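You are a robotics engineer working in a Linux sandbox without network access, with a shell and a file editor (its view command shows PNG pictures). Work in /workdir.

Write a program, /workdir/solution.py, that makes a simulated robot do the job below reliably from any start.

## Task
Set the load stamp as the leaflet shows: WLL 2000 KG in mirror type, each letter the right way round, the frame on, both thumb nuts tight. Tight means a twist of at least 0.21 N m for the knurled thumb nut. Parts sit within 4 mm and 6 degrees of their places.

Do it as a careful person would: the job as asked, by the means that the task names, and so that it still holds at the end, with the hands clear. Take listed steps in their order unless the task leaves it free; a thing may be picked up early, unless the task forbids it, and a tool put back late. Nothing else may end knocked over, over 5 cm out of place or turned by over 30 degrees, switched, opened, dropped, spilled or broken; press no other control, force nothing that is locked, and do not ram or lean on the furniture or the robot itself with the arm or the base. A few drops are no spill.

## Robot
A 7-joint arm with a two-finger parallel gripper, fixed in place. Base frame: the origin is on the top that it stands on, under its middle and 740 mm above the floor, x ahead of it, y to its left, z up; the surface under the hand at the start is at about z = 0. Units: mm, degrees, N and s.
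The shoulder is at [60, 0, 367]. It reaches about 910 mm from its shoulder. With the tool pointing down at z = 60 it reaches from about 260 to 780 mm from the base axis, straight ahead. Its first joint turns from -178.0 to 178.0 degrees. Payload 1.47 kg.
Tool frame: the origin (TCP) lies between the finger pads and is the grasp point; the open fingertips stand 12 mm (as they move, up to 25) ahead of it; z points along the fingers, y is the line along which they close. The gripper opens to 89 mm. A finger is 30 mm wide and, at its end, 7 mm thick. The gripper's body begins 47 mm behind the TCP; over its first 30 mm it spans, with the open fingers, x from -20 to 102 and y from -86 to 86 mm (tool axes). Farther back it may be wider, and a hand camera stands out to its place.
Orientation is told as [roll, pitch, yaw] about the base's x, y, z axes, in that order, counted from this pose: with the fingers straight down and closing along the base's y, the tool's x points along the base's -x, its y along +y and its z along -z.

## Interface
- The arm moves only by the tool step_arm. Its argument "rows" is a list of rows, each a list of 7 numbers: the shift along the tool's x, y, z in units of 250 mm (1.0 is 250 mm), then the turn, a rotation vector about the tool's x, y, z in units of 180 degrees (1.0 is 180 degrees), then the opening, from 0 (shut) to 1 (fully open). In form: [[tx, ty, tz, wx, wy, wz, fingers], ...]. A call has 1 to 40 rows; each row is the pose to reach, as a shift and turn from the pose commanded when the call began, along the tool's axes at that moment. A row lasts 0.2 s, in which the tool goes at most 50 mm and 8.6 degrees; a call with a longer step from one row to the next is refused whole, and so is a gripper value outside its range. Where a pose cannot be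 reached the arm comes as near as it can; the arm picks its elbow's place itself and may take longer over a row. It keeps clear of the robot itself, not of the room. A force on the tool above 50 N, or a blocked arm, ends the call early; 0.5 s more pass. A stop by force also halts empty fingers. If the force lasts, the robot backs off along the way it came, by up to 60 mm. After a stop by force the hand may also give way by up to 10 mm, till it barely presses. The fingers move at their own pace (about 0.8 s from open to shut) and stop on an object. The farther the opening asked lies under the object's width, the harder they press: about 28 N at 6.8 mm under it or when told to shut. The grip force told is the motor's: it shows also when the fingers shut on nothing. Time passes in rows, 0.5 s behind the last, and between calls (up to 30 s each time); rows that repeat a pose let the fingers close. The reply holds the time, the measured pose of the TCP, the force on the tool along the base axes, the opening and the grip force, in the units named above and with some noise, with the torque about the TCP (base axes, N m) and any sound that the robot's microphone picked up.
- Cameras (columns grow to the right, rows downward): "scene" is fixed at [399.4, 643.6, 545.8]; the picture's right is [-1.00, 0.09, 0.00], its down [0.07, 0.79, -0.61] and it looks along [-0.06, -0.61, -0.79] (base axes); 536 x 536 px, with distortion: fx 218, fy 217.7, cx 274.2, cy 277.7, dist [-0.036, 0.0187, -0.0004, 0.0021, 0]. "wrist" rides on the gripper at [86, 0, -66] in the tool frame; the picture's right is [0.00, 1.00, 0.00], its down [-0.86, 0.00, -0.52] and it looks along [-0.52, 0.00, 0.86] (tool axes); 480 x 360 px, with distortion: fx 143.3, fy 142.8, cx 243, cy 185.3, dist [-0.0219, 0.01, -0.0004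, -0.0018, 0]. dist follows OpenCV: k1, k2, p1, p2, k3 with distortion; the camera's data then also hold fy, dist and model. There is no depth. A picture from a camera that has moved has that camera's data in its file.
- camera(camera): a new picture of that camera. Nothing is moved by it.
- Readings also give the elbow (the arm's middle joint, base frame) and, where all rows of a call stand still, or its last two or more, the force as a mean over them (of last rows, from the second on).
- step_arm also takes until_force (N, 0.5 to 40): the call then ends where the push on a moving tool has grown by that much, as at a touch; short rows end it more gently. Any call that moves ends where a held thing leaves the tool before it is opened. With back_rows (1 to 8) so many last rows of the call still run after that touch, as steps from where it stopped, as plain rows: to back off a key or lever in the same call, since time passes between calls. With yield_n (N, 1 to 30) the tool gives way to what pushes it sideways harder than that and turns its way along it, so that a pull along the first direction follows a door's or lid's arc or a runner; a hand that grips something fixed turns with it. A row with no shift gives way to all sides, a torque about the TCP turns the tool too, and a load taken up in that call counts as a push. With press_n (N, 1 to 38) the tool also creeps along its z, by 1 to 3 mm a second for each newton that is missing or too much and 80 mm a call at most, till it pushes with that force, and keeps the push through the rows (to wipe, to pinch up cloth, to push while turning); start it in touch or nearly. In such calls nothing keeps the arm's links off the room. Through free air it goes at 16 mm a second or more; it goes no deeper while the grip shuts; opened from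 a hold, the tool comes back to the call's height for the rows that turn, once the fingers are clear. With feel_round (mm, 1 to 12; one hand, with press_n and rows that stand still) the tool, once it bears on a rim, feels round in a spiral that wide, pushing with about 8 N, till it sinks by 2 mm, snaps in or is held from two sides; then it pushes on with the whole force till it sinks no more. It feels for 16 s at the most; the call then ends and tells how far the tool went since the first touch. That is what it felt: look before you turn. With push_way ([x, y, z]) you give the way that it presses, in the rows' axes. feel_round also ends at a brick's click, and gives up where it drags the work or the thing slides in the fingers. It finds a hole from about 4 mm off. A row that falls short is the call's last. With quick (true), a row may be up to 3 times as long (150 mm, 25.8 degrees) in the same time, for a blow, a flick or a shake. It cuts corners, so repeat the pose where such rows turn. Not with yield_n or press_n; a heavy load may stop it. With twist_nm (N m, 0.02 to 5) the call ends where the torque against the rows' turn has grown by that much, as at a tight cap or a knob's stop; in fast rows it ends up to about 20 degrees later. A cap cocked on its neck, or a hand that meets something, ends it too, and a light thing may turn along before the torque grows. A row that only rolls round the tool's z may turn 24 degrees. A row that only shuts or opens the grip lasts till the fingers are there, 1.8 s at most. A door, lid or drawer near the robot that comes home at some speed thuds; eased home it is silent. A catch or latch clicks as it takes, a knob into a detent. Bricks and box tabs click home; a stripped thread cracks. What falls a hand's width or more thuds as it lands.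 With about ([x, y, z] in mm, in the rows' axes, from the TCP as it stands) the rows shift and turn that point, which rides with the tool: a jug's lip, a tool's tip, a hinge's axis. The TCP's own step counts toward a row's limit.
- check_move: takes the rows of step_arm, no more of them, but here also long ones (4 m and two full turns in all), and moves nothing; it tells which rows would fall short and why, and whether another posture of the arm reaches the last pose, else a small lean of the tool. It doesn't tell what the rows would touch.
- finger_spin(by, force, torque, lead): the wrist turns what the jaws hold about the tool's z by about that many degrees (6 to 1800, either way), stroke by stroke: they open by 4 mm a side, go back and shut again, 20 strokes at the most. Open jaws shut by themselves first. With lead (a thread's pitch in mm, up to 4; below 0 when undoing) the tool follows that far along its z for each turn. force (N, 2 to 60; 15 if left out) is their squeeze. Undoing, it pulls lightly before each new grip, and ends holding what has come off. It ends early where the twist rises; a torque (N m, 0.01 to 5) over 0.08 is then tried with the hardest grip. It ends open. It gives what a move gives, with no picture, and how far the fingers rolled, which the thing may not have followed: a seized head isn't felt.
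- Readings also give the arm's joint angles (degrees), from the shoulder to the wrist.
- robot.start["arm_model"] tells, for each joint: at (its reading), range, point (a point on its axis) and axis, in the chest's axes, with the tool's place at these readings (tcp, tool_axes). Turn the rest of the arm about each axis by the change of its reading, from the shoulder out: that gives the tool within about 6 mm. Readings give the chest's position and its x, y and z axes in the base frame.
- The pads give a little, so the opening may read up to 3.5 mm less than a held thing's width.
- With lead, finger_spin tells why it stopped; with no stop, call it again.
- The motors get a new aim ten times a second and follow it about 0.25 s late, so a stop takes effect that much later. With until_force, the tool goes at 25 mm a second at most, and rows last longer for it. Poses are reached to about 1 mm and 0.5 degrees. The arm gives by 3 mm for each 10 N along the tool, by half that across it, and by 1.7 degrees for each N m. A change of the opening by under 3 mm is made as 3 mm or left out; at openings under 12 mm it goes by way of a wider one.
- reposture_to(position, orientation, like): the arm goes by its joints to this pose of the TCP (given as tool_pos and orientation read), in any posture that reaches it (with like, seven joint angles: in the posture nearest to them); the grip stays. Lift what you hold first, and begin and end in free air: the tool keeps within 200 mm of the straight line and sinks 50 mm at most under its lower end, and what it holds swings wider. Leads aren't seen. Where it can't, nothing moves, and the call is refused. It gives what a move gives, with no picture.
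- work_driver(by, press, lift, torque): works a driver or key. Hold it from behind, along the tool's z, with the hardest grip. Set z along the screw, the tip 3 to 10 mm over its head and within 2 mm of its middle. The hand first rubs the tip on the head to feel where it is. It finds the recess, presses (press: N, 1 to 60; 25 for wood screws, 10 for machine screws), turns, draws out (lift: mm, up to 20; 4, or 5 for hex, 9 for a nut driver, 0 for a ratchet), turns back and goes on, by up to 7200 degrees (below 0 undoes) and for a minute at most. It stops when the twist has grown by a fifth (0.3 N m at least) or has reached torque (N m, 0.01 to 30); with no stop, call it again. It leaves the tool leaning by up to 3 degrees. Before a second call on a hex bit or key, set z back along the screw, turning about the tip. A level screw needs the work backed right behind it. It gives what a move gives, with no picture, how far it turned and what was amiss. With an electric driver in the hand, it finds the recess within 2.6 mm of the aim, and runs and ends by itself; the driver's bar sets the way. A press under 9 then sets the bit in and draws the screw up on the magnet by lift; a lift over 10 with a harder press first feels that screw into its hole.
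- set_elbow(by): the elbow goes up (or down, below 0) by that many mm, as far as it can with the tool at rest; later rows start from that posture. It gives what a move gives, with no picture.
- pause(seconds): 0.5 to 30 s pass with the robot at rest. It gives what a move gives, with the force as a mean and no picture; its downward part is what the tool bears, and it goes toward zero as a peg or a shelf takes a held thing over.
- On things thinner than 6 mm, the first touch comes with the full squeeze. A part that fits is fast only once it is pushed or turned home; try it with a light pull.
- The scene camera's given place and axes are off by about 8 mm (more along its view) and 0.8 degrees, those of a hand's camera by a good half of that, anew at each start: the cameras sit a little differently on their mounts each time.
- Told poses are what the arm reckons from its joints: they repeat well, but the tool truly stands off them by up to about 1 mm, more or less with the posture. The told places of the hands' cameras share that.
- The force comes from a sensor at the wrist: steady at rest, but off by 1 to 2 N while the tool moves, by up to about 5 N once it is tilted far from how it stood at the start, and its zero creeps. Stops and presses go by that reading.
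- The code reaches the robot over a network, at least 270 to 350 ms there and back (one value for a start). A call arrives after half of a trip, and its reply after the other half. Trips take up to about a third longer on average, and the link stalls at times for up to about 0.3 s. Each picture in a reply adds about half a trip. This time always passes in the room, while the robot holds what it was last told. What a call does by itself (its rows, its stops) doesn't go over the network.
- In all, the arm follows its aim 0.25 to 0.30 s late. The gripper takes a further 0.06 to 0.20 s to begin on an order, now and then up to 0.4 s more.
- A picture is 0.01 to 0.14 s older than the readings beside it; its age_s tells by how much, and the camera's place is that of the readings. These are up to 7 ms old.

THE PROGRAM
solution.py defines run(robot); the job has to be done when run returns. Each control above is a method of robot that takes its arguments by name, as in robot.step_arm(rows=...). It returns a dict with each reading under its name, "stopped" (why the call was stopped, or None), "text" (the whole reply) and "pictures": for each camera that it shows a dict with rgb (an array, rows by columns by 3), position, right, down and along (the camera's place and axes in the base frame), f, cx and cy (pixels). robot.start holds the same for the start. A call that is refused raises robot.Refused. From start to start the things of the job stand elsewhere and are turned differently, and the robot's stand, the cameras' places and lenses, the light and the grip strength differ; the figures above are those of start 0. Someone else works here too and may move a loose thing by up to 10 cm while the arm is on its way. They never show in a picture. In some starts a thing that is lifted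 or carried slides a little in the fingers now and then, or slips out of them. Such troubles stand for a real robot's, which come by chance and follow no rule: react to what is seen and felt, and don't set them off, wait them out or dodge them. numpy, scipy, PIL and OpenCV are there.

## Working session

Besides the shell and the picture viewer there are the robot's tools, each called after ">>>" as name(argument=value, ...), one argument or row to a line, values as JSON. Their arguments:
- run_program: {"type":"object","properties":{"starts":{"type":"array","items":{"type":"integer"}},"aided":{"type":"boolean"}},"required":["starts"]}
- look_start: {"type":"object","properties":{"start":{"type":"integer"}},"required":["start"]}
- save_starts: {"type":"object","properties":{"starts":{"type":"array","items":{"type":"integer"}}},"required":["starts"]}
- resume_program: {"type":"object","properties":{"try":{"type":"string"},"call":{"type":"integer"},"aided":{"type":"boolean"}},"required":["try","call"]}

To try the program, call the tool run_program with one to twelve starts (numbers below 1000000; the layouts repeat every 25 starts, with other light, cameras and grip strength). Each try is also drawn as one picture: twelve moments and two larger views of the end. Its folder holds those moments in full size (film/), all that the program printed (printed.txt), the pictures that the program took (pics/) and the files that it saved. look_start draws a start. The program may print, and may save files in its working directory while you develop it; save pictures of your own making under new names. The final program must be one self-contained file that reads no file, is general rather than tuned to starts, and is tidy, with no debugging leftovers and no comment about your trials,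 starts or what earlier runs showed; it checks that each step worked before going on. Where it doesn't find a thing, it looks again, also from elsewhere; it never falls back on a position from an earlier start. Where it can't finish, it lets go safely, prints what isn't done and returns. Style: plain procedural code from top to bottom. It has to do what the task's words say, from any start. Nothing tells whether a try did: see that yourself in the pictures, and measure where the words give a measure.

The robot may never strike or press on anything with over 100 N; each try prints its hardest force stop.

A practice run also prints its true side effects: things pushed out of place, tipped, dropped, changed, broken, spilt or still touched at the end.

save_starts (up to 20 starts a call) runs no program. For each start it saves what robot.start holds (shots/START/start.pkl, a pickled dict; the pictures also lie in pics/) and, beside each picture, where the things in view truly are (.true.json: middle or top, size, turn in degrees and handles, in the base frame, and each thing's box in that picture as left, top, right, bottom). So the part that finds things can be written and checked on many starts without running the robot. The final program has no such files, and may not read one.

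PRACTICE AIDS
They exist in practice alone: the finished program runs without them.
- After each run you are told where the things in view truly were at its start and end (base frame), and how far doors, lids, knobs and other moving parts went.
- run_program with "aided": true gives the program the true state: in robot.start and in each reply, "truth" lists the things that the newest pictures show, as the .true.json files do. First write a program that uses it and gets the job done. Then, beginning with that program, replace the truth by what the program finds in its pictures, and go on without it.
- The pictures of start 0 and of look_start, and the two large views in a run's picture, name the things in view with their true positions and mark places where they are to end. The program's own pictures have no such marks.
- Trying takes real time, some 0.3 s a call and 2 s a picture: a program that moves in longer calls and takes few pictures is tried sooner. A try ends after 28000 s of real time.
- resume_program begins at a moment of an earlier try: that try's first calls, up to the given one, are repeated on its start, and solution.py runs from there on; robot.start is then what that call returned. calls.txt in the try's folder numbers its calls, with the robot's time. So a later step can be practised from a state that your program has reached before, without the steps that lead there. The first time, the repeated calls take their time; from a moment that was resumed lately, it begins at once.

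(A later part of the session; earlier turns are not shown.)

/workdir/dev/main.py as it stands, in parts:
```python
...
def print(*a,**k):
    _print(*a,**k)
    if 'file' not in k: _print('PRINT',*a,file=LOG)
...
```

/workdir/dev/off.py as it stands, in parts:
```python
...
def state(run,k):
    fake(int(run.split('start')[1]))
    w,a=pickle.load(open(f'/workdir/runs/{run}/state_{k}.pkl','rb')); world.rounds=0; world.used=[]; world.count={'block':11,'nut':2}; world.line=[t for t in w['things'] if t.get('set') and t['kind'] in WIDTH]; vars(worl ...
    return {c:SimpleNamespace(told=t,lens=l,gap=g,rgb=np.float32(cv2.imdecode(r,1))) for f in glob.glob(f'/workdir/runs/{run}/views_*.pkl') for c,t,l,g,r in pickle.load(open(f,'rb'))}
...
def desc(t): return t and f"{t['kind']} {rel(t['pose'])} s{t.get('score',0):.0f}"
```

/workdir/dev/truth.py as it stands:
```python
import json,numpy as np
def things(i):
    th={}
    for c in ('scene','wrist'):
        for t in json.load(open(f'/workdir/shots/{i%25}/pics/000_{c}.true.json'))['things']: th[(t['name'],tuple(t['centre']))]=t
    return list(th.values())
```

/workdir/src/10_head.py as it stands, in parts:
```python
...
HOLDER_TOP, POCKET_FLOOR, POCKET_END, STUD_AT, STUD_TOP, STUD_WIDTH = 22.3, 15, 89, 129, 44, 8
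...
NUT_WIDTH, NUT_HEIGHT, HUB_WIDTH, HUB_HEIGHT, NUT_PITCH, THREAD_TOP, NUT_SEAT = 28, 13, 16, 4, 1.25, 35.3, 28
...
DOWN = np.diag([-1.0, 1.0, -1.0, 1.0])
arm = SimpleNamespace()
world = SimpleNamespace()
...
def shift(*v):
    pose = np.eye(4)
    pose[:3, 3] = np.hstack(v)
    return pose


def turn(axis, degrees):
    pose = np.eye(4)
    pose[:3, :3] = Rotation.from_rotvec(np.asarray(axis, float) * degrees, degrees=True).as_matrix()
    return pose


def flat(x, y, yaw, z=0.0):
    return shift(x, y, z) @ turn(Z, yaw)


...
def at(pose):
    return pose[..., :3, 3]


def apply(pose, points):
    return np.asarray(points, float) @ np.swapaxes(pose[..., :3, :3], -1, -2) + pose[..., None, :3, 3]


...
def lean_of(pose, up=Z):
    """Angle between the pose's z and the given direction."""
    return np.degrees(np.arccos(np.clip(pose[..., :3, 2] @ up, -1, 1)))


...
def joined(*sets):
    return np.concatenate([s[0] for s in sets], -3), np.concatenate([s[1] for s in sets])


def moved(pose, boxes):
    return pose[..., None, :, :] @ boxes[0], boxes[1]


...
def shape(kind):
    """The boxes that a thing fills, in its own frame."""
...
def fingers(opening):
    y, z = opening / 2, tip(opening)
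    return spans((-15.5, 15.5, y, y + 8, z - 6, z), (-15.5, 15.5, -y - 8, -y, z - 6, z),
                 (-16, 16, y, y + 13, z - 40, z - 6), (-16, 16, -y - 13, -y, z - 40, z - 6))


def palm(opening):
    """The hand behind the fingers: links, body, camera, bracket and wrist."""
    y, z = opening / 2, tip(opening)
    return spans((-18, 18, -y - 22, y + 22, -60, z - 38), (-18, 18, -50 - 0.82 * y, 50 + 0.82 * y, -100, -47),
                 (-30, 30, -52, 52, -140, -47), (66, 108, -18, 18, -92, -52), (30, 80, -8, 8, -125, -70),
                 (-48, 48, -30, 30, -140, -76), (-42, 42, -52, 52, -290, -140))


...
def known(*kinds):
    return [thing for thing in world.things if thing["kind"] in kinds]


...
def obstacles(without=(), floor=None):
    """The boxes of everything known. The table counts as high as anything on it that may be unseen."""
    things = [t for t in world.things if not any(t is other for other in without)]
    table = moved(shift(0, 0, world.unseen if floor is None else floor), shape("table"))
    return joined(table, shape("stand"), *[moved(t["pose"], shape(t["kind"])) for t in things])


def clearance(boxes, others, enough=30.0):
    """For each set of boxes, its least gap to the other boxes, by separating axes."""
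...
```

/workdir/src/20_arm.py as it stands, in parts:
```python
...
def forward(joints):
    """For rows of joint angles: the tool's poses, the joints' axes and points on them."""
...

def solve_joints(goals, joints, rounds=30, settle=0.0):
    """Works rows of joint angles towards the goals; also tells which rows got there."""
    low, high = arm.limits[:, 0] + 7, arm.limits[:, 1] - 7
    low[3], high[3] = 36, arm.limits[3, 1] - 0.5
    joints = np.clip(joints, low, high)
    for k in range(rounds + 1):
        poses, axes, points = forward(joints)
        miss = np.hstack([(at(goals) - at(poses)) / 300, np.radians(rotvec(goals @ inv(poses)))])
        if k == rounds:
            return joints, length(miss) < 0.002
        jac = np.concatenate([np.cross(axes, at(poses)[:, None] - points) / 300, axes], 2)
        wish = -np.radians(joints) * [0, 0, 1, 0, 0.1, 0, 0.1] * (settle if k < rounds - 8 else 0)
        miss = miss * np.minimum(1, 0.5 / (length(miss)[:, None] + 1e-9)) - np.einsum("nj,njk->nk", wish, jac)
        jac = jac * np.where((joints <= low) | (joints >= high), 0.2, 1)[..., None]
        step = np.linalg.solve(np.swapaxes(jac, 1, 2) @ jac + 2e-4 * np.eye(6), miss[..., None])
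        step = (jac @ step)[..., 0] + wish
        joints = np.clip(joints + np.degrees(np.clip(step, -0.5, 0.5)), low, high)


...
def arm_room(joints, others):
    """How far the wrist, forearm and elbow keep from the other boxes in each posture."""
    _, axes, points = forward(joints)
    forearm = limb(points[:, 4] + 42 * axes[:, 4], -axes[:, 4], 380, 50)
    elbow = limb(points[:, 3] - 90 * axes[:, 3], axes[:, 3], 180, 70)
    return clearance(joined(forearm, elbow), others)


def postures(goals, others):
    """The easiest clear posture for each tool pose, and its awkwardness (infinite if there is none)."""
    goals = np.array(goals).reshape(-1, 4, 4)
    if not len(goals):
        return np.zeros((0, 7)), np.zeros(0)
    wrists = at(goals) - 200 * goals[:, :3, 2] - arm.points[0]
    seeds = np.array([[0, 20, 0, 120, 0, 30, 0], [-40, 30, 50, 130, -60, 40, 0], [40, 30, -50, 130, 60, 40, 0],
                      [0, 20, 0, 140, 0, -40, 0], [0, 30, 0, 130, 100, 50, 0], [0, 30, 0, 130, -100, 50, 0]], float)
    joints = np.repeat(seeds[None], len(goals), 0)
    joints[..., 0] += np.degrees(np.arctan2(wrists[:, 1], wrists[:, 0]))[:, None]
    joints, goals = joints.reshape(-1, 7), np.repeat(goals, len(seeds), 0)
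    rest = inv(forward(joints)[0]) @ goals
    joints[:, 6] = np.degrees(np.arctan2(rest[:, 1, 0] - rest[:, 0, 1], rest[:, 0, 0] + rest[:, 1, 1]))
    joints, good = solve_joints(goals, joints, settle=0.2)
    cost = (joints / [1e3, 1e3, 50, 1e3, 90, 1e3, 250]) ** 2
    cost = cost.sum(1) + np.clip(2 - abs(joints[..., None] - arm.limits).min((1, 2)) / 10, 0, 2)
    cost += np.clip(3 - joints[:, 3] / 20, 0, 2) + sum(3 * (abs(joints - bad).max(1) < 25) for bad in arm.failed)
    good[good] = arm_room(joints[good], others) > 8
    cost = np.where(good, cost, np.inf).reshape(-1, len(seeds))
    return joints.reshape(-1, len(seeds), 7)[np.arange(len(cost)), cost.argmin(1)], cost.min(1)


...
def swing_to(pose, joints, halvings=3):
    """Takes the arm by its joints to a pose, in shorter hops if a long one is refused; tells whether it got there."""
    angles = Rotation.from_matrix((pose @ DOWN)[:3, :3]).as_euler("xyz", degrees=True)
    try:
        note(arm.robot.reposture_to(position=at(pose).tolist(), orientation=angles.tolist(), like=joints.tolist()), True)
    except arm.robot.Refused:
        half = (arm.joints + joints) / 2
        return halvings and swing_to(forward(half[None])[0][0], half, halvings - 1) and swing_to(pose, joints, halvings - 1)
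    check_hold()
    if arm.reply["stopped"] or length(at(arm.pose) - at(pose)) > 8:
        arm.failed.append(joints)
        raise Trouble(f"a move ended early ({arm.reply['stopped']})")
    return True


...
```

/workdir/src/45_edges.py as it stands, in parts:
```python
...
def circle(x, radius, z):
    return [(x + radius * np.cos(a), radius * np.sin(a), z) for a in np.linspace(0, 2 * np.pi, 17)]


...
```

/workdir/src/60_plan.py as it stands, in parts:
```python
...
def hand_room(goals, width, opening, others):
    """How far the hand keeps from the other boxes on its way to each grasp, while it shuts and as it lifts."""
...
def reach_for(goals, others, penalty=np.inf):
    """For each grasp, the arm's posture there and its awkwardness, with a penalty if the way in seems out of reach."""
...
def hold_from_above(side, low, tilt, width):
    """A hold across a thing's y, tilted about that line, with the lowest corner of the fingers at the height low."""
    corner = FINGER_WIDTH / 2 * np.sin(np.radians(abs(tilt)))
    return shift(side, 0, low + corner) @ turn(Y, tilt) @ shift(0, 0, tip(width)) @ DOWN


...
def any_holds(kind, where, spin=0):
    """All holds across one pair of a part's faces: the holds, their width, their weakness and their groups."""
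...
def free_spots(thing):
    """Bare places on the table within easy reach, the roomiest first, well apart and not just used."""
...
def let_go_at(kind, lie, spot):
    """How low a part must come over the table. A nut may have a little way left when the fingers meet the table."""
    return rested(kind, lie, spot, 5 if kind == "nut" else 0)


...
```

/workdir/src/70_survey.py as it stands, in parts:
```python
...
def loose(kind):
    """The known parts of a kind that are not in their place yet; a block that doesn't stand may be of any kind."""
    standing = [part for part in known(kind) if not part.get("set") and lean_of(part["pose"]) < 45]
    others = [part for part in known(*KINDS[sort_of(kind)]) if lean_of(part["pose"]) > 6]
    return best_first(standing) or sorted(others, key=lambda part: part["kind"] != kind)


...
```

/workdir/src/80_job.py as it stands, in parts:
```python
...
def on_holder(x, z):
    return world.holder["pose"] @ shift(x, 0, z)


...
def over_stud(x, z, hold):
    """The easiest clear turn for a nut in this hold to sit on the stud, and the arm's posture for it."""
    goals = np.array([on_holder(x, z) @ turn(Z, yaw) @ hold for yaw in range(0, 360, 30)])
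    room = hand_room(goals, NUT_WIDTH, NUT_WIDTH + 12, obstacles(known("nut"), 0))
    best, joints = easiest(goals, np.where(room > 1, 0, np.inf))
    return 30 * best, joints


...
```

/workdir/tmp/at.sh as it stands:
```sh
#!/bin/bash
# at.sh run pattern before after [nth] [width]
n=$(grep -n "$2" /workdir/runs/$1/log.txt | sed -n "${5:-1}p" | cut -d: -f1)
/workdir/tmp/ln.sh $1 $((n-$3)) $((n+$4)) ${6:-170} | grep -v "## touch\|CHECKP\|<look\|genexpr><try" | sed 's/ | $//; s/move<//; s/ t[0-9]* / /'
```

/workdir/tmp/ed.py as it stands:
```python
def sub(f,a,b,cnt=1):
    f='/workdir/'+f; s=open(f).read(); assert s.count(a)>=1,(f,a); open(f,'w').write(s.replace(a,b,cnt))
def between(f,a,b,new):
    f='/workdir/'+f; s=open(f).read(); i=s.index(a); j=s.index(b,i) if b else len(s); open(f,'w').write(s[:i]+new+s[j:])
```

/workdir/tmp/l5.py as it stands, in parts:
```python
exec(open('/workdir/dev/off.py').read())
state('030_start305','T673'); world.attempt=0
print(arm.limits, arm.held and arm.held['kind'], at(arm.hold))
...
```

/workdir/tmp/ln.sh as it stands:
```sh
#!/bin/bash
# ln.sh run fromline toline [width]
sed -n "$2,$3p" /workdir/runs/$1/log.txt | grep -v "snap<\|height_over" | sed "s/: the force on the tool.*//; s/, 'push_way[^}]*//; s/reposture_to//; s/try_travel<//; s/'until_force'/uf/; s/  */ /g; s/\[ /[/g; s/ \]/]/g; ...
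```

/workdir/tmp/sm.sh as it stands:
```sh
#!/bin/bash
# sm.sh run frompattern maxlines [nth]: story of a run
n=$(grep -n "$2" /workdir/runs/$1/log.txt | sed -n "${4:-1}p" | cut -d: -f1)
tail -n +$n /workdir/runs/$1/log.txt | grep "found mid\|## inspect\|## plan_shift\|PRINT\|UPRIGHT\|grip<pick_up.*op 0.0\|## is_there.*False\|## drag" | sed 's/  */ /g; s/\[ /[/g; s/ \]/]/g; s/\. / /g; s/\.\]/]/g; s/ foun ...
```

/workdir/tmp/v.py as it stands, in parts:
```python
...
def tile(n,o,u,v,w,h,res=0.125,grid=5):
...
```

```bash
cd /workdir && cat > tmp/map.py <<'E'
def draw_map(extra=(),f='/workdir/tmp/a.png',S=0.7):
    im=np.full((int(1500*S),int(1400*S),3),255,np.uint8)
    px=lambda p:np.int32(np.stack([(np.asarray(p)[...,0]+400)*S,(950-np.asarray(p)[...,1])*S],-1))
    cv2.polylines(im,[px(world.table[:,0])],True,(0,160,0),1)
    B=obstacles([],-900)
    for P,h in list(zip(*B))[1:]:
        c=apply(P,np.array(list(itertools.product((-1,1),repeat=3)))*h)
        cv2.polylines(im,[cv2.convexHull(px(c))],True,(0,0,0),1)
    for k,p in enumerate(extra): cv2.circle(im,tuple(px(p)),5,(0,0,255),-1); cv2.putText(im,str(k),tuple(px(p)+6),0,0.5,(0,0,255))
    cv2.imwrite(f,im)
E
cat > tmp/t.py <<'E'
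exec(open('/workdir/dev/off.py').read()); exec(open('/workdir/tmp/map.py').read())
state('031_start403','T874'); world.attempt=0
b=known('blank')[0]; H=world.holder['pose']; print(desc(b))
spots=free_spots(b); draw_map(spots)
holds,width,weak,groups=any_holds('blank','sides')
ends=let_go_at('blank',np.eye(4),Z)@holds
a,c=lean_of(b['pose']@holds,-Z),lean_of(ends,-Z)
g=(a<76)&(c<81)
g[g]=clearance(moved(ends[g],joined(fingers(width),palm(width+12))),shape('table'))>1.5
others=obstacles([b],0)
for t in (35,45,55,65,75):
    m=g&(abs(a-t)<3); goals=b['pose']@holds[m]
    r=hand_room(goals,12,21,others); rt=hand_room(goals,12,21,shape('table'))
    k=r.argmax(); hold=holds[m][k]
    places=np.array([let_go_at('blank',turn(Z,y),s) for s in spots for y in range(0,360,30)])
    pr=hand_room(places@hold,12,24,others)>1.5
    print(t,m.sum(),'room',r.max().round(1),'table',rt.max().round(1),'ik',reach_for(goals[k:k+1],others)[1],'places clear',pr.sum(),'ik',np.isfinite(postures(places[pr]@hold,others)[1]).sum(),np.isfinite(reach_for(places[pr]@hold,others)[1]).sum(),np.isfinite(reach_for(places@hold,shape('table'))[1]).sum())
E
python3 tmp/t.py
```

```text
blank uvz[-109.3 -143.3   16.3] yaw90 lean105 s109
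35 16 room -1.1 table 3.4 ik [4.77] places clear 5 ik 1 1 55
45 18 room -12.6 table -0.1 ik [5.73] places clear 15 ik 6 6 59
55 17 room -1.2 table -14.1 ik [inf] places clear 41 ik 27 25 63
65 40 room -18.0 table 1.2 ik [5.48] places clear 50 ik 38 35 65
75 46 room -13.5 table 2.4 ik [inf] places clear 31 ik 29 27 67
```

View /workdir/tmp/a.png

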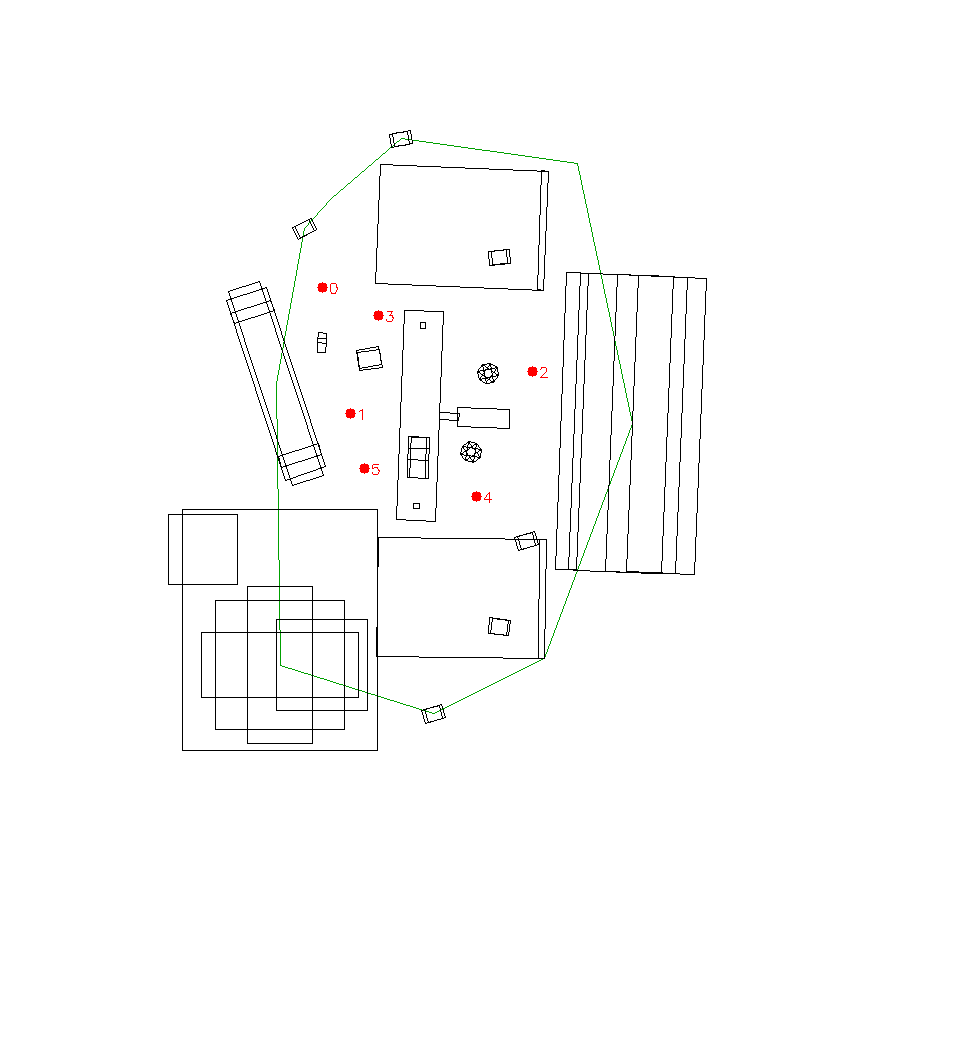

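```bash
cd /workdir && grep -n "PRINT" -A1 runs/031_start407/log.txt | grep CHECK | tr '\n' ' '; tmp/at.sh 031_start407 "did not close" 14 0; cat > tmp/t.py <<'E'
exec(open('/workdir/dev/off.py').read()); exec(open('/workdir/tmp/map.py').read())
import glob
tag=sorted(glob.glob('/workdir/runs/031_start407/state_T*'))[-1].split('state_')[1][:-4]
state('031_start407',tag); world.attempt=0
b=loose('0')[0]; print(tag,desc(b)); draw_map([at(b['pose'])])
im=cv2.imread('/workdir/tmp/a.png'); cv2.imwrite('/workdir/tmp/a.png',im[400:])
E
python3 tmp/t.py
```

```text
430-CHECKPOINT T303 call 303 612-CHECKPOINT T421 call 421 653-CHECKPOINT T451 call 451 706-CHECKPOINT T494 call 494 735-CHECKPOINT T515 call 515 741-CHECKPOINT T517 call 517 747-CHECKPOINT T519 call 519 753-CHECKPOINT T521 call 521  ## plan_shift 0 uvz[256.1 223.9 0] yaw-154 lean0 s191 -> w35 cost4.1 tilt40 to uvz[-68.7 137.8 0] yaw172 lean0 tilt40 5.1s
442 grip<pick_up 3 uvz [-67.9 140 84.5] rpy [14.2 -14.2 -40] F [-0.1 0.7 0.3] T [-0.09 0.01 -0.03] op 44.6
 ## agreement 0 [87 88] [1 1]
 ## is_there 0 uvz[256.1 223.9 0] yaw-154 lean0 s191 True 0.0s
447 pick_up<shift_part 2 {uf: 8} uvz [242 182.2 55.2] rpy [-0.6 -39.8 71.2] F [-0.4 0.8 0.9] T [-0.15 0 -0.07] op 43.9
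448 touch<g 6 {uf: 6} uvz [249 200.7 32.2] rpy [-0.6 -39.8 71.1] F [-0.2 0.8 0.9] T [-0.15 0.04 -0.05] op 43.9
449 grip<pick_up 3 uvz [248.3 200.1 32.5] rpy [-0.5 -39.8 71.1] F [-0.3 0.6 0.9] T [-0.1 0 -0.07] op 0.0
450 grip<pick_up 3 uvz [248.3 200.1 32.4] rpy [-0.5 -39.8 71.1] F [-0.4 0.6 0.9] T [-0.12 0.02 -0.06] op 43.2
451 pick_up<shift_part 3 uvz [242 181.7 100.3] rpy [-0.5 -39.6 71.1] F [-0.3 0.6 0.7] T [-0.1 0.03 -0.05] op 43.2
PRINT Trouble in setting block 6 (0): the fingers did not close on the 0.
T521 0 uvz[266.2 315.6   0. ] yaw17 lean0 s87
```

View /workdir/tmp/a.png

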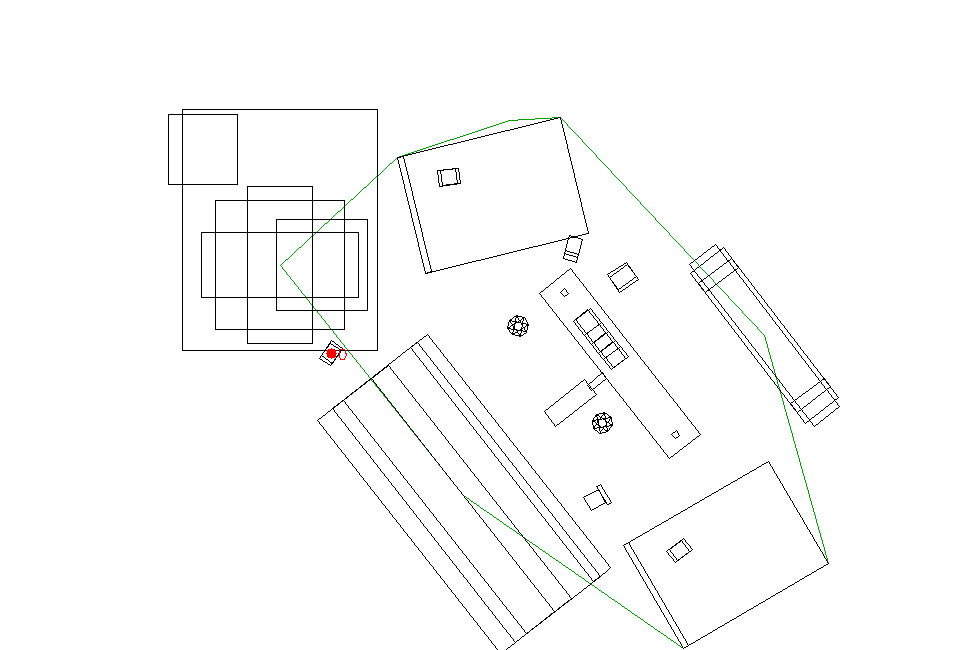

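```bash
cd /workdir && tmp/at.sh 031_start405 "not sit square" 12 0 1 150; echo; n=$(grep -n "STEP 11" runs/031_start405/log.txt | cut -d: -f1); m=$(grep -n "STEP 12" runs/031_start405/log.txt | cut -d: -f1); tmp/ln.sh 031_start405 $n $m 230 | grep "run_nut_down\|stands_tw\|PRINT\|feel_into\|TRUE nut" | grep -v "grip<" | sed 's/ rpy \[[^ ]* [^ ]* / y[/; s/.force.: 25.*lead.: 1.25.//; s/run_nut_down<fasten<insist//' | head -60
```

```text
 ## is_there frame uvz[-23.6 -150.7 21] yaw-154 lean0 s0 True 0.1s
602 pick_up<take_frame 2 {uf: 8} uvz [-36.3 -156.2 71.6] rpy [-0.1 -15.1 25.3] F [-0.4 -0.4 0.2] T [0.06 -0.06 0.03] op 60.7
603 touch<g 6 {uf: 6} uvz [-29.1 -153 42.3] rpy [0 -15 25.3] F [-0.5 -0.6 -0.1] T [0.09 -0.08 0.02] op 60.7
604 grip<pick_up 3 uvz [-28.7 -153.2 42.3] rpy [0 -15 25.3] F [-0.3 -0.5 0.5] T [0.05 -0.01 0.01] op 45.9
605 pick_up<take_frame 5 uvz [-29.2 -153.7 103.6] rpy [0 -15 25.3] F [-0.6 0 -1] T [0.01 -0.08 0] op 45.9
 TRUE frame [-0.4 0.4 85] yaw 0 tilt 0 [82.0, 88.0] {}
 HELD frame uvz[-0.1 1.3 83.4] yaw180 lean0 s0
 ## fit_edges 34 1v frame uvz[-0.1 1.3 83.7] yaw180 lean3 s0 0.1s
 ## fit_edges 18 1v frame uvz[-0.6 0.9 82.2] yaw-180 lean1 s0 0.0s
PRINT Trouble in putting the frame on: the frame does not sit square in the fingers.

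 TRUE nut [129 -0.5 107] yaw 63 tilt 0 [100.0, 114.0] {}
 TRUE nut [71.7 66.5 7] yaw 20 tilt 0 [0.0, 13.0] {}
 ## feel_into True 0.0s
686 t1436 move<run_nut_down<fasten 2 uvz [129.1 -0 119.6] y[120] F [-0.9 -0.5 0.3] T [0.05 -0.14 0] op 40.0 | 
PRINT Trouble in tightening the first nut: the nut does not come tight.
 TRUE nut [115.6 3.8 42] yaw 63 tilt 90 [24.0, 59.0] found mid None
 TRUE nut [115.6 3.8 42] yaw 63 tilt 90 [24.0, 59.0] {}
 TRUE nut [129 0.1 107] yaw -154 tilt 0 [100.0, 113.0] {}
794 t1712 move<feel_into<g 11 {'press_n': 6, 'feel_round': 4} uvz [134 -1.7 75.3] y[131.9] F [0 -2.1 5.8] T [0.06 0.1 0.03] op 27.4 | the tool went since the first touch: [-5.7, -3.1, -3.0]
795 t1713 swing_to<feel_into<g uvz [133.8 -2.1 75.4] y[132] F [-0.7 -1.3 2] T [0.07 0.04 0.02] op 27.4 | 
796 t1727 move<feel_into<g 11 {'press_n': 6, 'feel_round': 4} uvz [139.9 -9.2 61.4] y[130.9] F [0.7 -1.7 5.4] T [0.11 0.03 0.02] op 26.6 | the tool went since the first touch: [-9.3, 0.1, -13.7] / stopped in row 11: it s
797 t1728 swing_to<feel_into<g uvz [139.9 -9 61.5] y[130.9] F [0.1 -0.7 -0.2] T [0.11 0.02 0.02] op 26.6 | 
 ## feel_into True 0.0s
809 t1772  finger_spin {'by': 720,  uvz [129 -1 54.2] y[-10.2] F [-0.4 -1.6 1.1] T [0.03 -0.01 -0.06] op 7.8 | fingers rolled: 310.0 / strokes: 2 / s
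814 t1780 move<run_nut_down<fasten 2 uvz [129.2 0.2 102.7] y[-10.2] F [0.1 -0.9 0.3] T [0.12 0.02 0] op 40.3 | 
PRINT Trouble in tightening the first nut: the nut does not come tight.
 TRUE nut [165.9 -1.6 11] yaw -72 tilt 160 [-1.0, 23.0] found mid [166.1 -1.8 10.4]
 TRUE nut [102.5 65.1 7] yaw 47 tilt 0 [0.0, 13.0] found mid [102.4 64.7 6.5]
 TRUE nut [128.5 1.1 107] yaw -126 tilt 0 [100.0, 113.0] {}
 TRUE nut [165.9 -1.6 11] yaw -72 tilt 160 [-1.0, 23.0] {}
874 t1921 move<feel_into<g 11 {'press_n': 6, 'feel_round': 4} uvz [129 -1.9 63.1] y[130.3] F [0.7 -1.3 4.3] T [0.11 0.04 0.02] op 27.4 | the tool went since the first touch: [-1.3, 1.3, -8.9] / stopped in row 11: it sank an
875 t1922 swing_to<feel_into<g uvz [129 -1.9 63.1] y[130.3] F [-0.2 -0.8 -0.6] T [0.13 0.04 0.03] op 27.4 | 
 ## feel_into True 0.0s
887 t1986  finger_spin {'by': 720,  uvz [128.5 -0.9 53.4] y[-60.8] F [-0.1 -1 -0.1] T [0.14 -0 0.02] op 41.4 | fingers rolled: 720.0 / strokes: 5
891 t2042  finger_spin {'by': 720,  uvz [128.6 -0.9 55] y[-60.7] F [0 -1 0] T [0.13 0.02 0.01] op 41.4 | fingers rolled: 720.0 / strokes: 6
895 t2099  finger_spin {'by': 720,  uvz [128.5 -1.1 53.6] y[-60.8] F [0.2 -1.1 0] T [0.14 0.01 0.02] op 41.1 | fingers rolled: 720.0 / strokes: 6
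899 t2130  finger_spin {'by': 720,  uvz [128.5 -1.1 56.4] y[-40.4] F [0.1 -1.1 0] T [0.16 0.02 0.02] op 41.1 | fingers rolled: 142.0 / strokes: 4 / sto
903 t2136 move<stands_twist<run_nut_down 30 {'twist_nm': np.float64(0.24499999999999997)} uvz [128.5 -1 57.3] y[-40.7] F [-0.8 -2.2 0.1] T [0.17 -0.02 0.05] op 27.4 | stopped in row 4: the torque grew by the amount as
905 t2140 move<run_nut_down<fasten 2 uvz [128.1 -1.3 102] y[-40.6] F [0.3 -1.1 -0.1] T [0.13 0.03 0.01] op 40.3 | 
 TRUE nut [128.3 -1.6 34] yaw 97 tilt 0 [27.0, 41.0] {}
 TRUE nut [165.8 -1.4 11] yaw -72 tilt 160 [-1.0, 23.0] {}
```

```bash
cd /workdir && grep -h "^66[4-9] \|^67[0-3] \|^79[0-4] \|^87[0-4] " runs/031_start405/log.txt | grep -v camera | sed "s/: the force on the tool.*//; s/, 'push_way[^}]*//; s/reposture_to//; s/try_travel<//; s/'until_force'/uf/; s/  */ /g; s/\[ /[/g; s/ \]/]/g; s/\. / /g; s/\.\]/]/g" | cut -c1-260; grep -n "^66[4-9]\|^67[0-3]" runs/031_start405/calls.txt | head -3 | cut -c1-200
```

```text
665 t1394 move<pick_up<take_part 2 {uf: 8} uvz [-180.9 156.9 57.2] rpy [0.1 0.2 63.7] F [-0.6 -0.6 0.3] T [0.06 -0.09 0.01] op 43.3 | 
666 t1396 move<touch<g 6 {uf: 6} uvz [-181.2 157.3 27.6] rpy [0.2 0.2 63.7] F [-0.7 -0.4 0.3] T [0.04 -0.11 0.01] op 43.3 | 
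667 t1398 move<grip<pick_up 3 uvz [-181.1 156.8 27.7] rpy [-0.3 0.3 63.7] F [-0.5 -0.7 0.4] T [0.08 -0.07 0.02] op 27.8 | 
668 t1400 move<pick_up<take_part 3 uvz [-180.9 156.3 87.3] rpy [-0.3 0.3 63.7] F [-0.7 -0.6 -0.4] T [0.08 -0.11 0.01] op 27.8 | 
669 t1403 swing_to<<genexpr><try_travel uvz [128.9 -0.9 128] rpy [-0.2 -0.1 129.9] F [-0.5 -0.3 0] T [0.03 -0.06 0.02] op 27.8 | 
671 t1406 move<lower_onto<put_nut_on 2 {uf: 6} uvz [128.7 1.1 82.5] rpy [0.3 0.1 129.9] F [-0.5 -0.3 0] T [0.03 -0.08 0.01] op 27.8 | 
672 t1409 move<touch<g 14 {uf: 3} uvz [119.8 2.9 71.7] rpy [1.3 -0.9 130.4] F [-0.4 -0.7 -0.2] T [0.06 -0.06 0] op 26.6 | stopped in row 11
673 t1411 move<touch<g 10 {uf: 3} uvz [123 3.1 66.5] rpy [1 -0.4 130.3] F [-0.4 0 0] T [0.03 -0.06 0.01] op 26.6 | stopped in row 5
791 t1690 move<lower_onto<put_nut_on 2 {uf: 6} uvz [129 0.5 83.1] rpy [-0.3 -0.3 129.8] F [-0.2 -0.7 -0.4] T [0.11 -0.02 0.01] op 27.4 | 
792 t1693 move<touch<g 14 {uf: 3} uvz [128.7 -0 79.5] rpy [-0.3 -0.2 129.8] F [-0 -0.8 -0.3] T [0.11 -0 0.01] op 27.4 | stopped in row 4
793 t1694 move<touch<g 13 {uf: 3} uvz [127.6 -0.2 78.8] rpy [-0.2 -0.3 129.9] F [-0.1 -1.2 1.1] T [0.11 0.06 0.01] op 27.4 | stopped in row 3
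794 t1712 move<feel_into<g 11 {'press_n': 6, 'feel_round': 4} uvz [134 -1.7 75.3] rpy [1.2 -0.6 131.9] F [0 -2.1 5.8] T [0.06 0.1 0.03] op 27.4 | the tool went since the first touch: [-5.7, -3.1, -3.0]
870 t1910 swing_to<<genexpr><try_travel uvz [128.8 0.4 128.3] rpy [0 0.1 129.8] F [0.1 -0.9 -0.2] T [0.11 0.01 0.02] op 27.4 | 
872 t1913 move<lower_onto<put_nut_on 2 {uf: 6} uvz [128.8 -0.3 82.4] rpy [0 0 130.3] F [-0 -0.8 -0.2] T [0.11 0.01 0.02] op 27.4 | 
873 t1917 move<touch<g 14 {uf: 3} uvz [129 0.1 72] rpy [0 0 130.3] F [0.1 -0.9 -0.1] T [0.11 0.03 0.02] op 27.4 | stopped in row 7
874 t1921 move<feel_into<g 11 {'press_n': 6, 'feel_round': 4} uvz [129 -1.9 63.1] rpy [0 0 130.3] F [0.7 -1.3 4.3] T [0.11 0.04 0.02] op 27.4 | the tool went since the first touch: [-1.3, 1.3, -8.9] / stopped in row 11: it sank and bears again, or is held from
664:664 1399.6 s step_arm
665:665 1402.8 s reposture_to
666:666 1403.2 s camera
```

```bash
cd /workdir && cat > tmp/t.py <<'E'
exec(open('/workdir/dev/off.py').read())
state('030_start305','T673'); world.attempt=0
def sv(joints):
    poses,axes,points=forward(joints)
    jac=np.concatenate([np.cross(axes,at(poses)[:,None]-points)/300,axes],2)
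    return np.linalg.svd(jac,compute_uv=False)[:,-1]
hold=hold_from_above(0,HUB_HEIGHT,0,NUT_WIDTH); others=obstacles([arm.held],0)
for r in (219,230,245,260,280,300,350,450,600,700,750):
    G=np.array([shift(60+r,0,z)@DOWN for z in (30,55,75,100,130)])
    j,ok=solve_joints(G,np.tile([0,20,0,120,0,30,0.],(5,1)),settle=.2); print(r,sv(j).round(3),j[1].round(),ok.all())
rng=np.random.default_rng(0)
goal=on_holder(STUD_AT,NUT_SEAT+15)@turn(Z,90)@hold
J=rng.uniform(arm.limits[:,0],arm.limits[:,1],(600,7))*[.5,.5,.7,1,1,.5,1]
j,ok=solve_joints(np.repeat(goal[None],600,0),J,60); j=j[ok]; j=j[(arm_room(j,others)>8)&(abs(j[:,2])<100)]
for k in np.argsort(j[:,4])[::len(j)//22]: print(j[k].round(),sv(j[k:k+1]).round(3))
E
python3 tmp/t.py | sed 's/  */ /g'
```

```text
219 [0.19 0.08 0.02 0.19 0.29] [ 5. 9. -14. 175. -28. -5. -161.] False
230 [0.16 0.07 0.02 0.17 0.3 ] [ -1. 10. -10. 173. -34. -3. -156.] True
245 [0.12 0.07 0.04 0.14 0.28] [ -10. 11. -2. 169. -40. -1. -151.] True
260 [0.1 0.08 0.07 0.11 0.26] [ -16. 12. 5. 167. -40. 2. -151.] True
280 [0.09 0.1 0.1 0.05 0.22] [ -20. 14. 10. 163. -37. 4. -153.] True
300 [0.11 0.12 0.13 0.06 0.17] [ -21. 15. 13. 160. -34. 6. -155.] True
350 [0.18 0.19 0.2 0.19 0.09] [ -22. 20. 16. 151. -29. 11. -158.] True
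450 [0.31 0.32 0.33 0.34 0.34] [ -21. 31. 18. 131. -25. 22. -162.] True
600 [0.34 0.35 0.35 0.35 0.35] [ -14. 50. 16. 94. -20. 40. -168.] True
700 [0.16 0.17 0.17 0.18 0.18] [ -15. 75. 33. 51. -36. 63. -167.] True
750 [0.08 0.08 0.08 0.08 0.08] [ -6. 87. 33. 36. -36. 76. -168.] False
[ -7. 17. -10. 149. -168. -14. 16.] [0.16]
[ -7. 17. -10. 149. -168. -14. 16.] [0.16]
[ 0. 17. -22. 151. -154. -15. -1.] [0.15]
[ 13. 18. -40. 154. -134. -16. -25.] [0.12]
[-141. 111. 68. 172. -114. 108. -104.] [0.23]
[-139. 108. 70. 172. -113. 105. -103.] [0.24]
[-130. 79. 77. 170. -101. 77. -96.] [0.3]
[-112. 23. 74. 170. -81. 23. -94.] [0.12]
[ -54. 2. 32. 177. -24. 2. -133.] [0.01]
[ -43. 1. 24. 177. -15. 2. -139.] [0.01]
[ -25. 1. 9. 178. -5. 1. -146.] [0.02]
[ -11. 1. -2. 178. 1. 1. -150.] [0.02]
[ 7. 1. -17. 178. 10. 2. -156.] [0.02]
[ 22. 1. -29. 177. 20. 2. -162.] [0.01]
[ 32. 2. -35. 177. 29. 2. -168.] [0.01]
[ 65. 8. -59. 173. 62. 7. 168.] [0.04]
[ 65. 8. -59. 173. 62. 7. 168.] [0.04]
[ 92. 38. -78. 169. 88. 37. 154.] [0.19]
[-66. 30. 68. 160. 104. -28. 118.] [0.14]
[-53. 21. 54. 157. 119. -20. 104.] [0.12]
[-35. 18. 32. 152. 143. -15. 77.] [0.13]
[-20. 17. 10. 149. 168. -14. 46.] [0.16]
[-20. 17. 10. 149. 168. -14. 46.] [0.16]
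```

```bash
cd /workdir && cat > tmp/t.py <<'E'
exec(open('/workdir/dev/off.py').read())
state('030_start305','T673'); world.attempt=0
def sv(joints):
    poses,axes,points=forward(joints)
    jac=np.concatenate([np.cross(axes,at(poses)[:,None]-points)/300,axes],2)
    return np.linalg.svd(jac,compute_uv=False)[:,-1]
for r in (219,230,245,260,280,300,350,700,750):
    G=np.array([flat(60+r,0,180,z)@DOWN for z in (30,55,65,75,85,100,130)])
    j,ok=solve_joints(G,np.tile([0,20,0,120,0,30,0.],(7,1)),settle=.2); print(r,sv(j).round(3),j[1].round(),ok.all())
E
python3 tmp/t.py | sed 's/  */ /g'; for r in 031_start402 030_start310 030_start311 029_start203 029_start202; do n=$(grep -n "STEP 11" runs/$r/log.txt | cut -d: -f1); tail -n +$n runs/$r/log.txt | grep -m1 -A3 "lower_onto<put_nut" | grep -v "##" | cut -c1-120; done
```

```text
219 [0.21 0.1 0.05 0.04 0.1 0.21 0.31] [ 0. 8. -0. 176. 0. -5. 0.] True
230 [0.21 0.1 0.06 0.05 0.1 0.19 0.34] [ 0. 9. -0. 175. 0. -3. 0.] True
245 [0.2 0.11 0.08 0.07 0.1 0.17 0.32] [ 0. 10. -0. 172. -0. -2. 0.] True
260 [0.2 0.12 0.1 0.09 0.11 0.17 0.3 ] [ 0. 11. -0. 169. -0. -0. 0.] True
280 [0.2 0.14 0.12 0.12 0.13 0.17 0.28] [ 0. 13. -0. 165. -0. 2. 0.] True
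300 [0.21 0.16 0.15 0.15 0.16 0.18 0.27] [ 0. 14. -0. 162. -0. 4. 0.] True
350 [0.24 0.22 0.21 0.21 0.22 0.23 0.28] [ 0. 19. -0. 152. -0. 9. 0.] True
700 [0.16 0.17 0.17 0.17 0.17 0.18 0.18] [-0. 70. -0. 52. -0. 58. 0.] True
750 [0.07 0.07 0.07 0.07 0.07 0.07 0.07] [-0. 88. 0. 36. -0. 76. 0.] False
520 t1048 move<lower_onto<put_nut_on 2 {'until_force': 6} uvz [129.   -0.5  82.5] rpy [  0.    0.1 -59.9] F [ 0.8  0.  -
521 t1051 move<touch<g 14 {'until_force': 3} uvz [128.6   0.5  64.7] rpy [  0.    0.2 -59.9] F [ 0.6 -0.1 -0.5] T [ 0.  
558 t1167 move<lower_onto<put_nut_on 2 {'until_force': 6} uvz [128.3  -0.8  82.4] rpy [  0.1   0.2 -39.9] F [-0.  -0.1 -
559 t1170 move<touch<g 14 {'until_force': 3} uvz [128.9   0.4  63.4] rpy [ -0.2  -0.2 -39.9] F [0.4 0.1 0. ] T [-0.    0
626 t1287 move<lower_onto<put_nut_on 2 {'until_force': 6} uvz [128.5   1.   82.7] rpy [ -0.1   0.1 -40.1] F [-0.4 -1.1  
627 t1290 move<touch<g 14 {'until_force': 3} uvz [128.9   0.5  63.2] rpy [  0.    0.  -39.9] F [-0.6 -0.8 -2. ] T [ 0.14
534 t1083 move<lower_onto<put_nut_on 2 {'until_force': 6} uvz [128.8   0.   82.4] rpy [  0.1  -0.1 -30.3] F [-0.1  0.3 -
535 t1086 move<touch<g 14 {'until_force': 3} uvz [128.7  -0.2  63. ] rpy [  0.1  -0.1 -30.3] F [-0.3 -0.   0.5] T [-0.04
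509 t1066 move<lower_onto<put_nut_on 2 {'until_force': 6} uvz [129.7  -0.4  83.4] rpy [  0.    0.3 -39.9] F [ 0.2  0.3 -
510 t1068 move<touch<g 14 {'until_force': 3} uvz [129.5  -0.   71.6] rpy [ -0.    0.3 -40. ] F [-0.4  0.6  0. ] T [-0.07
```

```bash
cd /workdir && cat > tmp/e.py <<'E'
from ed import *
f='src/20_arm.py'
sub(f,'''def solve_joints(''','''def jacobian(joints):
    """For rows of joint angles: the tool's poses, and how each joint shifts (in units of 300 mm) and turns the tool."""
    poses, axes, points = forward(joints)
    return poses, np.concatenate([np.cross(axes, at(poses)[:, None] - points) / 300, axes], 2)


def agility(joints):
    """How well the tool can move in its worst direction; 0 in a singular posture."""
    return np.linalg.svd(jacobian(joints)[1], compute_uv=False)[:, -1]


def solve_joints(''')
sub(f,"        poses, axes, points = forward(joints)\n        miss","        poses, jac = jacobian(joints)\n        miss")
sub(f,"        jac = np.concatenate([np.cross(axes, at(poses)[:, None] - points) / 300, axes], 2)\n        wish","        wish")
sub(f,"[0, 30, 0, 130, -100, 50, 0]], float)","[0, 30, 0, 130, -100, 50, 0],\n                      [-20, 20, 30, 150, 145, -15, 0], [20, 20, -30, 150, -145, -15, 0]], float)")
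sub(f,'''    good[good] = arm_room(joints[good], others) > 8
''','''    higher = solve_joints(shift(0, 0, 18) @ goals, joints, 3)[0]
    cost += 150 * np.clip(0.085 - np.minimum(agility(joints), agility(higher)), 0, 1)
    good[good] = arm_room(joints[good], others) > 8
''')
E
(cd tmp && python3 e.py); cat > tmp/t.py <<'E'
exec(open('/workdir/dev/off.py').read())
for run in ('031_start405','031_start402','030_start310','030_start311','029_start203'):
  state(run,11); world.attempt=0
  for z,hold in ((THREAD_TOP,hold_from_above(0,2.5,0,28)),(NUT_SEAT,hold_from_above(0,HUB_HEIGHT,0,NUT_WIDTH)),(NUT_SEAT,hold_from_above(0,13,0,15))):
    yaw,j=over_stud(STUD_AT,z,hold); G=np.array([on_holder(STUD_AT,z+up)@turn(Z,yaw)@hold for up in (-7,0,10,20,30,45,65)])
    J,ok=solve_joints(G,np.tile(j,(7,1)),12); print(run[9:],yaw,j.round(),agility(J).round(2),ok.all(),J[-1].round())
E
python3 tmp/t.py | sed 's/  */ /g'
```

```text
405 0 [ 3. 19. -28. 153. -139. -14. 70.] [0.11 0.12 0.13 0.14 0.15 0.15 0.13] True [ 38. 9. -58. 150. -161. -26. 98.]
405 150 [-24. 20. 21. 152. 143. -12. 17.] [0.13 0.13 0.13 0.14 0.15 0.15 0.14] True [-59. 10. 51. 150. 161. -25. -6.]
405 330 [ 5. 19. -31. 153. -139. -14. 101.] [0.12 0.13 0.14 0.14 0.15 0.14 0.12] True [ 40. 9. -59. 150. -163. -26. 130.]
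402 30 [ -6. 9. 2. 169. -10. 2. -71.] [0.11 0.1 0.09 0.1 0.13 0.19 0.27] True [-18. -13. 21. 171. 13. 22. -87.]
402 30 [ -5. 11. 1. 169. -12. 0. -70.] [0.13 0.11 0.09 0.09 0.11 0.17 0.25] True [-14. -11. 15. 171. 9. 20. -84.]
402 30 [ -7. 7. 3. 170. -8. 3. -73.] [0.1 0.09 0.09 0.11 0.14 0.21 0.28] True [-19. -15. 22. 171. 14. 23. -88.]
310 30 [ -3. 9. 3. 169. -10. 2. -72.] [0.11 0.1 0.09 0.1 0.13 0.19 0.27] True [-15. -13. 21. 171. 13. 22. -87.]
310 30 [ -2. 10. 1. 169. -12. 1. -71.] [0.13 0.11 0.09 0.09 0.11 0.17 0.25] True [-11. -11. 16. 171. 9. 20. -85.]
310 0 [ -1. 7. 2. 170. -5. 3. -46.] [0.11 0.09 0.09 0.12 0.15 0.21 0.29] True [ -9. -14. 14. 171. 9. 23. -55.]
311 30 [-15. 9. 3. 169. -10. 2. -76.] [0.11 0.1 0.09 0.1 0.13 0.19 0.26] True [-27. -13. 22. 171. 13. 22. -91.]
311 30 [-14. 11. 1. 169. -12. 1. -74.] [0.13 0.11 0.09 0.09 0.11 0.17 0.25] True [-23. -11. 17. 171. 9. 20. -89.]
311 30 [-15. 7. 4. 169. -8. 3. -77.] [0.11 0.09 0.09 0.11 0.15 0.2 0.27] True [-28. -14. 23. 171. 14. 23. -92.]
203 30 [ 55. 9. 2. 169. -7. 2. -54.] [0.12 0.1 0.09 0.11 0.14 0.2 0.27] True [ 46. -13. 16. 171. 9. 22. -65.]
203 60 [ 54. 11. 1. 168. -13. 1. -79.] [0.13 0.11 0.09 0.09 0.11 0.17 0.25] True [ 44. -11. 18. 171. 10. 20. -95.]
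203 60 [ 53. 8. 4. 169. -9. 3. -83.] [0.11 0.1 0.09 0.11 0.14 0.2 0.27] True [ 40. -14. 24. 170. 15. 23. -98.]
```

```bash
cd /workdir && tmp/sm.sh 031_start405 "does not come tight" 100 | grep -v "inspect block" | cut -c1-90 | awk '{printf "%s;", $0} END{print ""}'; echo; echo; grep -n "KNOWN" runs/031_start419/log.txt | grep -v "board\|rest\|leaflet\|holder" | cut -c1-70 | tr '\n' ';' | sed 's/  */ /g'; echo; grep -B4 -A1 "TRUE blank.*found" runs/031_start419/log.txt | grep "read_part\|TRUE blank\|## inspect" | sed 's/  */ /g' | cut -c1-130 | head -30
```

```text
!! the nut does not come tight.; TRUE nut [115 3 42] yaw 63 tilt 90 [24, 59]; inspect nut [138 14 14] -> None; inspect nut [-99 -2 14] -> None; inspect nut [-131 3 14] -> None;!! the nut does not come tight.; TRUE nut [165 -1 11] yaw -72 tilt 160 [-1, 23]; inspect nut [165 -2 14] -> nut [164 -1 16] yaw-125 lean161 s74; TRUE nut [102 65 7] yaw 47 tilt 0 [0, 13]; inspect nut [103 65 14] -> nut [102 64 -0] yaw144 lean0 s81;   shift w28 cost8 tilt19 to [-109 112 18] yaw-156 lean180 tilt0; is_there nut [163 -1 16] yaw-125 lean161 s74 False; TRUE nut [165 -1 11] yaw -72 tilt 160 [-1, 23]; inspect nut [166 -2 10] -> nut [163 -1 16] yaw56 lean161 s71; TRUE nut [-107 111 7] yaw -101 tilt 180 [0, 13]; inspect nut [-109 112 11] -> nut [-108 111 13] yaw54 lean180 s92;   shift w28 cost7 tilt50 to [-160 -97 20] yaw76 lean100 tilt30; TRUE nut [-158 -103 14] yaw -106 tilt 90 [-4, 31]; inspect nut [-154 -100 20] -> None; inspect nut [-132 3 14] -> None; TRUE T [308 111 24] yaw -7 tilt 0 [9, 40]; TRUE 4 [-243 3 24] yaw -12 tilt 0 [9, 40]; TRUE nut [-158 -103 14] yaw -106 tilt 90 [-4, 31]; inspect nut [-155 -102 22] -> None; inspect nut [-136 -8 22] -> None; inspect nut [-136 -8 22] -> None;!! no nut is to be found.; TRUE nut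 [-158 -103 14] yaw -106 tilt 90 [-4, 31]; inspect nut [-157 -102 14] -> None; inspect nut [-131 3 14] -> None; inspect nut [0 112 14] -> None; TRUE T [308 111 24] yaw -7 tilt 0 [9, 40]; TRUE 4 [-242 3 24] yaw -12 tilt 0 [9, 40]; inspect nut [-136 -4 22] -> None; inspect nut [-136 -4 22] -> None;!! no nut is to be found.; TRUE nut [-158 -103 14] yaw -106 tilt 90 [-4, 31]; inspect nut [-156 -102 14] -> nut [-164 -102 12] yaw-16 lean90 s32;   shift w28 cost4 tilt30 to [-85 -86 7] yaw14 lean20 tilt40; is_there nut [-164 -102 12] yaw-16 lean90 s32 False; TRUE nut [-158 -103 14] yaw -106 tilt 90 [-4, 31]; inspect nut [-158 -104 13] -> nut [-164 -102 12] yaw-15 lean90 s32; TRUE nut [-88 -89 7] yaw -91 tilt 0 [0, 13]; inspect nut [-83 -86 14] -> nut [-89 -89 -0] yaw124 lean0 s80;PRINT DONE;


407: KNOWN frame uvz[ -16.4 -194. 21. ] yaw162 lean0 s0;412: KNOWN 0 uvz[348.4 157.4 0. ] yaw164 lean0 s179;413: KNOWN T uvz[293.2 42.3 9. ] yaw-4 lean0 s163;414: KNOWN L uvz[338.8 -53. 9. ] yaw126 lean0 s135;415: KNOWN 0 uvz[389. -77.3 0. ] yaw-123 lean0 s156;416: KNOWN KG uvz[209.6 13.3 9. ] yaw24 lean0 s269;417: KNOWN W uvz[248. 76.5 9. ] yaw-167 lean0 s171;418: KNOWN nut uvz[129.1 163.2 0. ] yaw-165 lean0 s67;419: KNOWN 2 uvz[ -2.9 154.5 0. ] yaw-98 lean0 s110;420: KNOWN nut uvz[-84.5 68.8 0. ] yaw177 lean0 s66;421: KNOWN 4 uvz[-229.9 105.7 9. ] yaw7 lean0 s132;422: KNOWN 0 uvz[-248.1 -144.8 0. ] yaw-148 lean0 s185;423: KNOWN L uvz[-427.8 -7.1 0. ] yaw53 lean0 s159;
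 ## read_part blank uvz[-102.7 171.2 0. ] yaw-29 lean0 s34 2.3s
 ## read_part blank uvz[-102.8 171.2 0. ] yaw-29 lean0 s34 2.1s
 TRUE blank [-103.9 170.9 11. ] yaw -28 tilt 0 [0.0, 22.0] found mid None
 ## inspect block [-107. 161. 14.] -> None 4.7s
 ## read_part blank uvz[-101.3 171. 0. ] yaw144 lean0 s34 2.2s
 ## read_part blank uvz[-101.2 171.1 0. ] yaw145 lean0 s34 2.2s
 TRUE blank [-103.2 171. 11. ] yaw -28 tilt 0 [0.0, 22.0] found mid None
 ## inspect block [-103. 159. 22.] -> None 4.6s
 ## read_part blank uvz[-101.4 170.9 0. ] yaw147 lean0 s25 2.3s
 ## read_part blank uvz[-101.5 170.8 0. ] yaw147 lean0 s26 2.2s
 TRUE blank [-103.2 171. 11. ] yaw -28 tilt 0 [0.0, 22.0] found mid None
 ## inspect block [-106. 161. 14.] -> None 4.8s
 ## read_part blank uvz[-102.8 169.9 0. ] yaw-25 lean0 s33 2.3s
 ## read_part blank uvz[-102.6 170.1 0. ] yaw-26 lean0 s38 2.2s
 TRUE blank [-103.9 170.4 11. ] yaw -28 tilt 0 [0.0, 22.0] found mid None
 ## inspect block [-102. 158. 22.] -> None 4.7s
 ## read_part blank uvz[-101.6 169.8 0. ] yaw145 lean0 s25 2.2s
 ## read_part blank uvz[-102.1 171.3 0. ] yaw-28 lean0 s33 2.1s
 TRUE blank [-103.9 170.4 11. ] yaw -28 tilt 0 [0.0, 22.0] found mid [-102.1 171.3 11. ]
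 ## inspect block [-107. 160. 14.] -> blank uvz[-102.1 171.3 0. ] yaw-28 lean0 s33 4.6s
```

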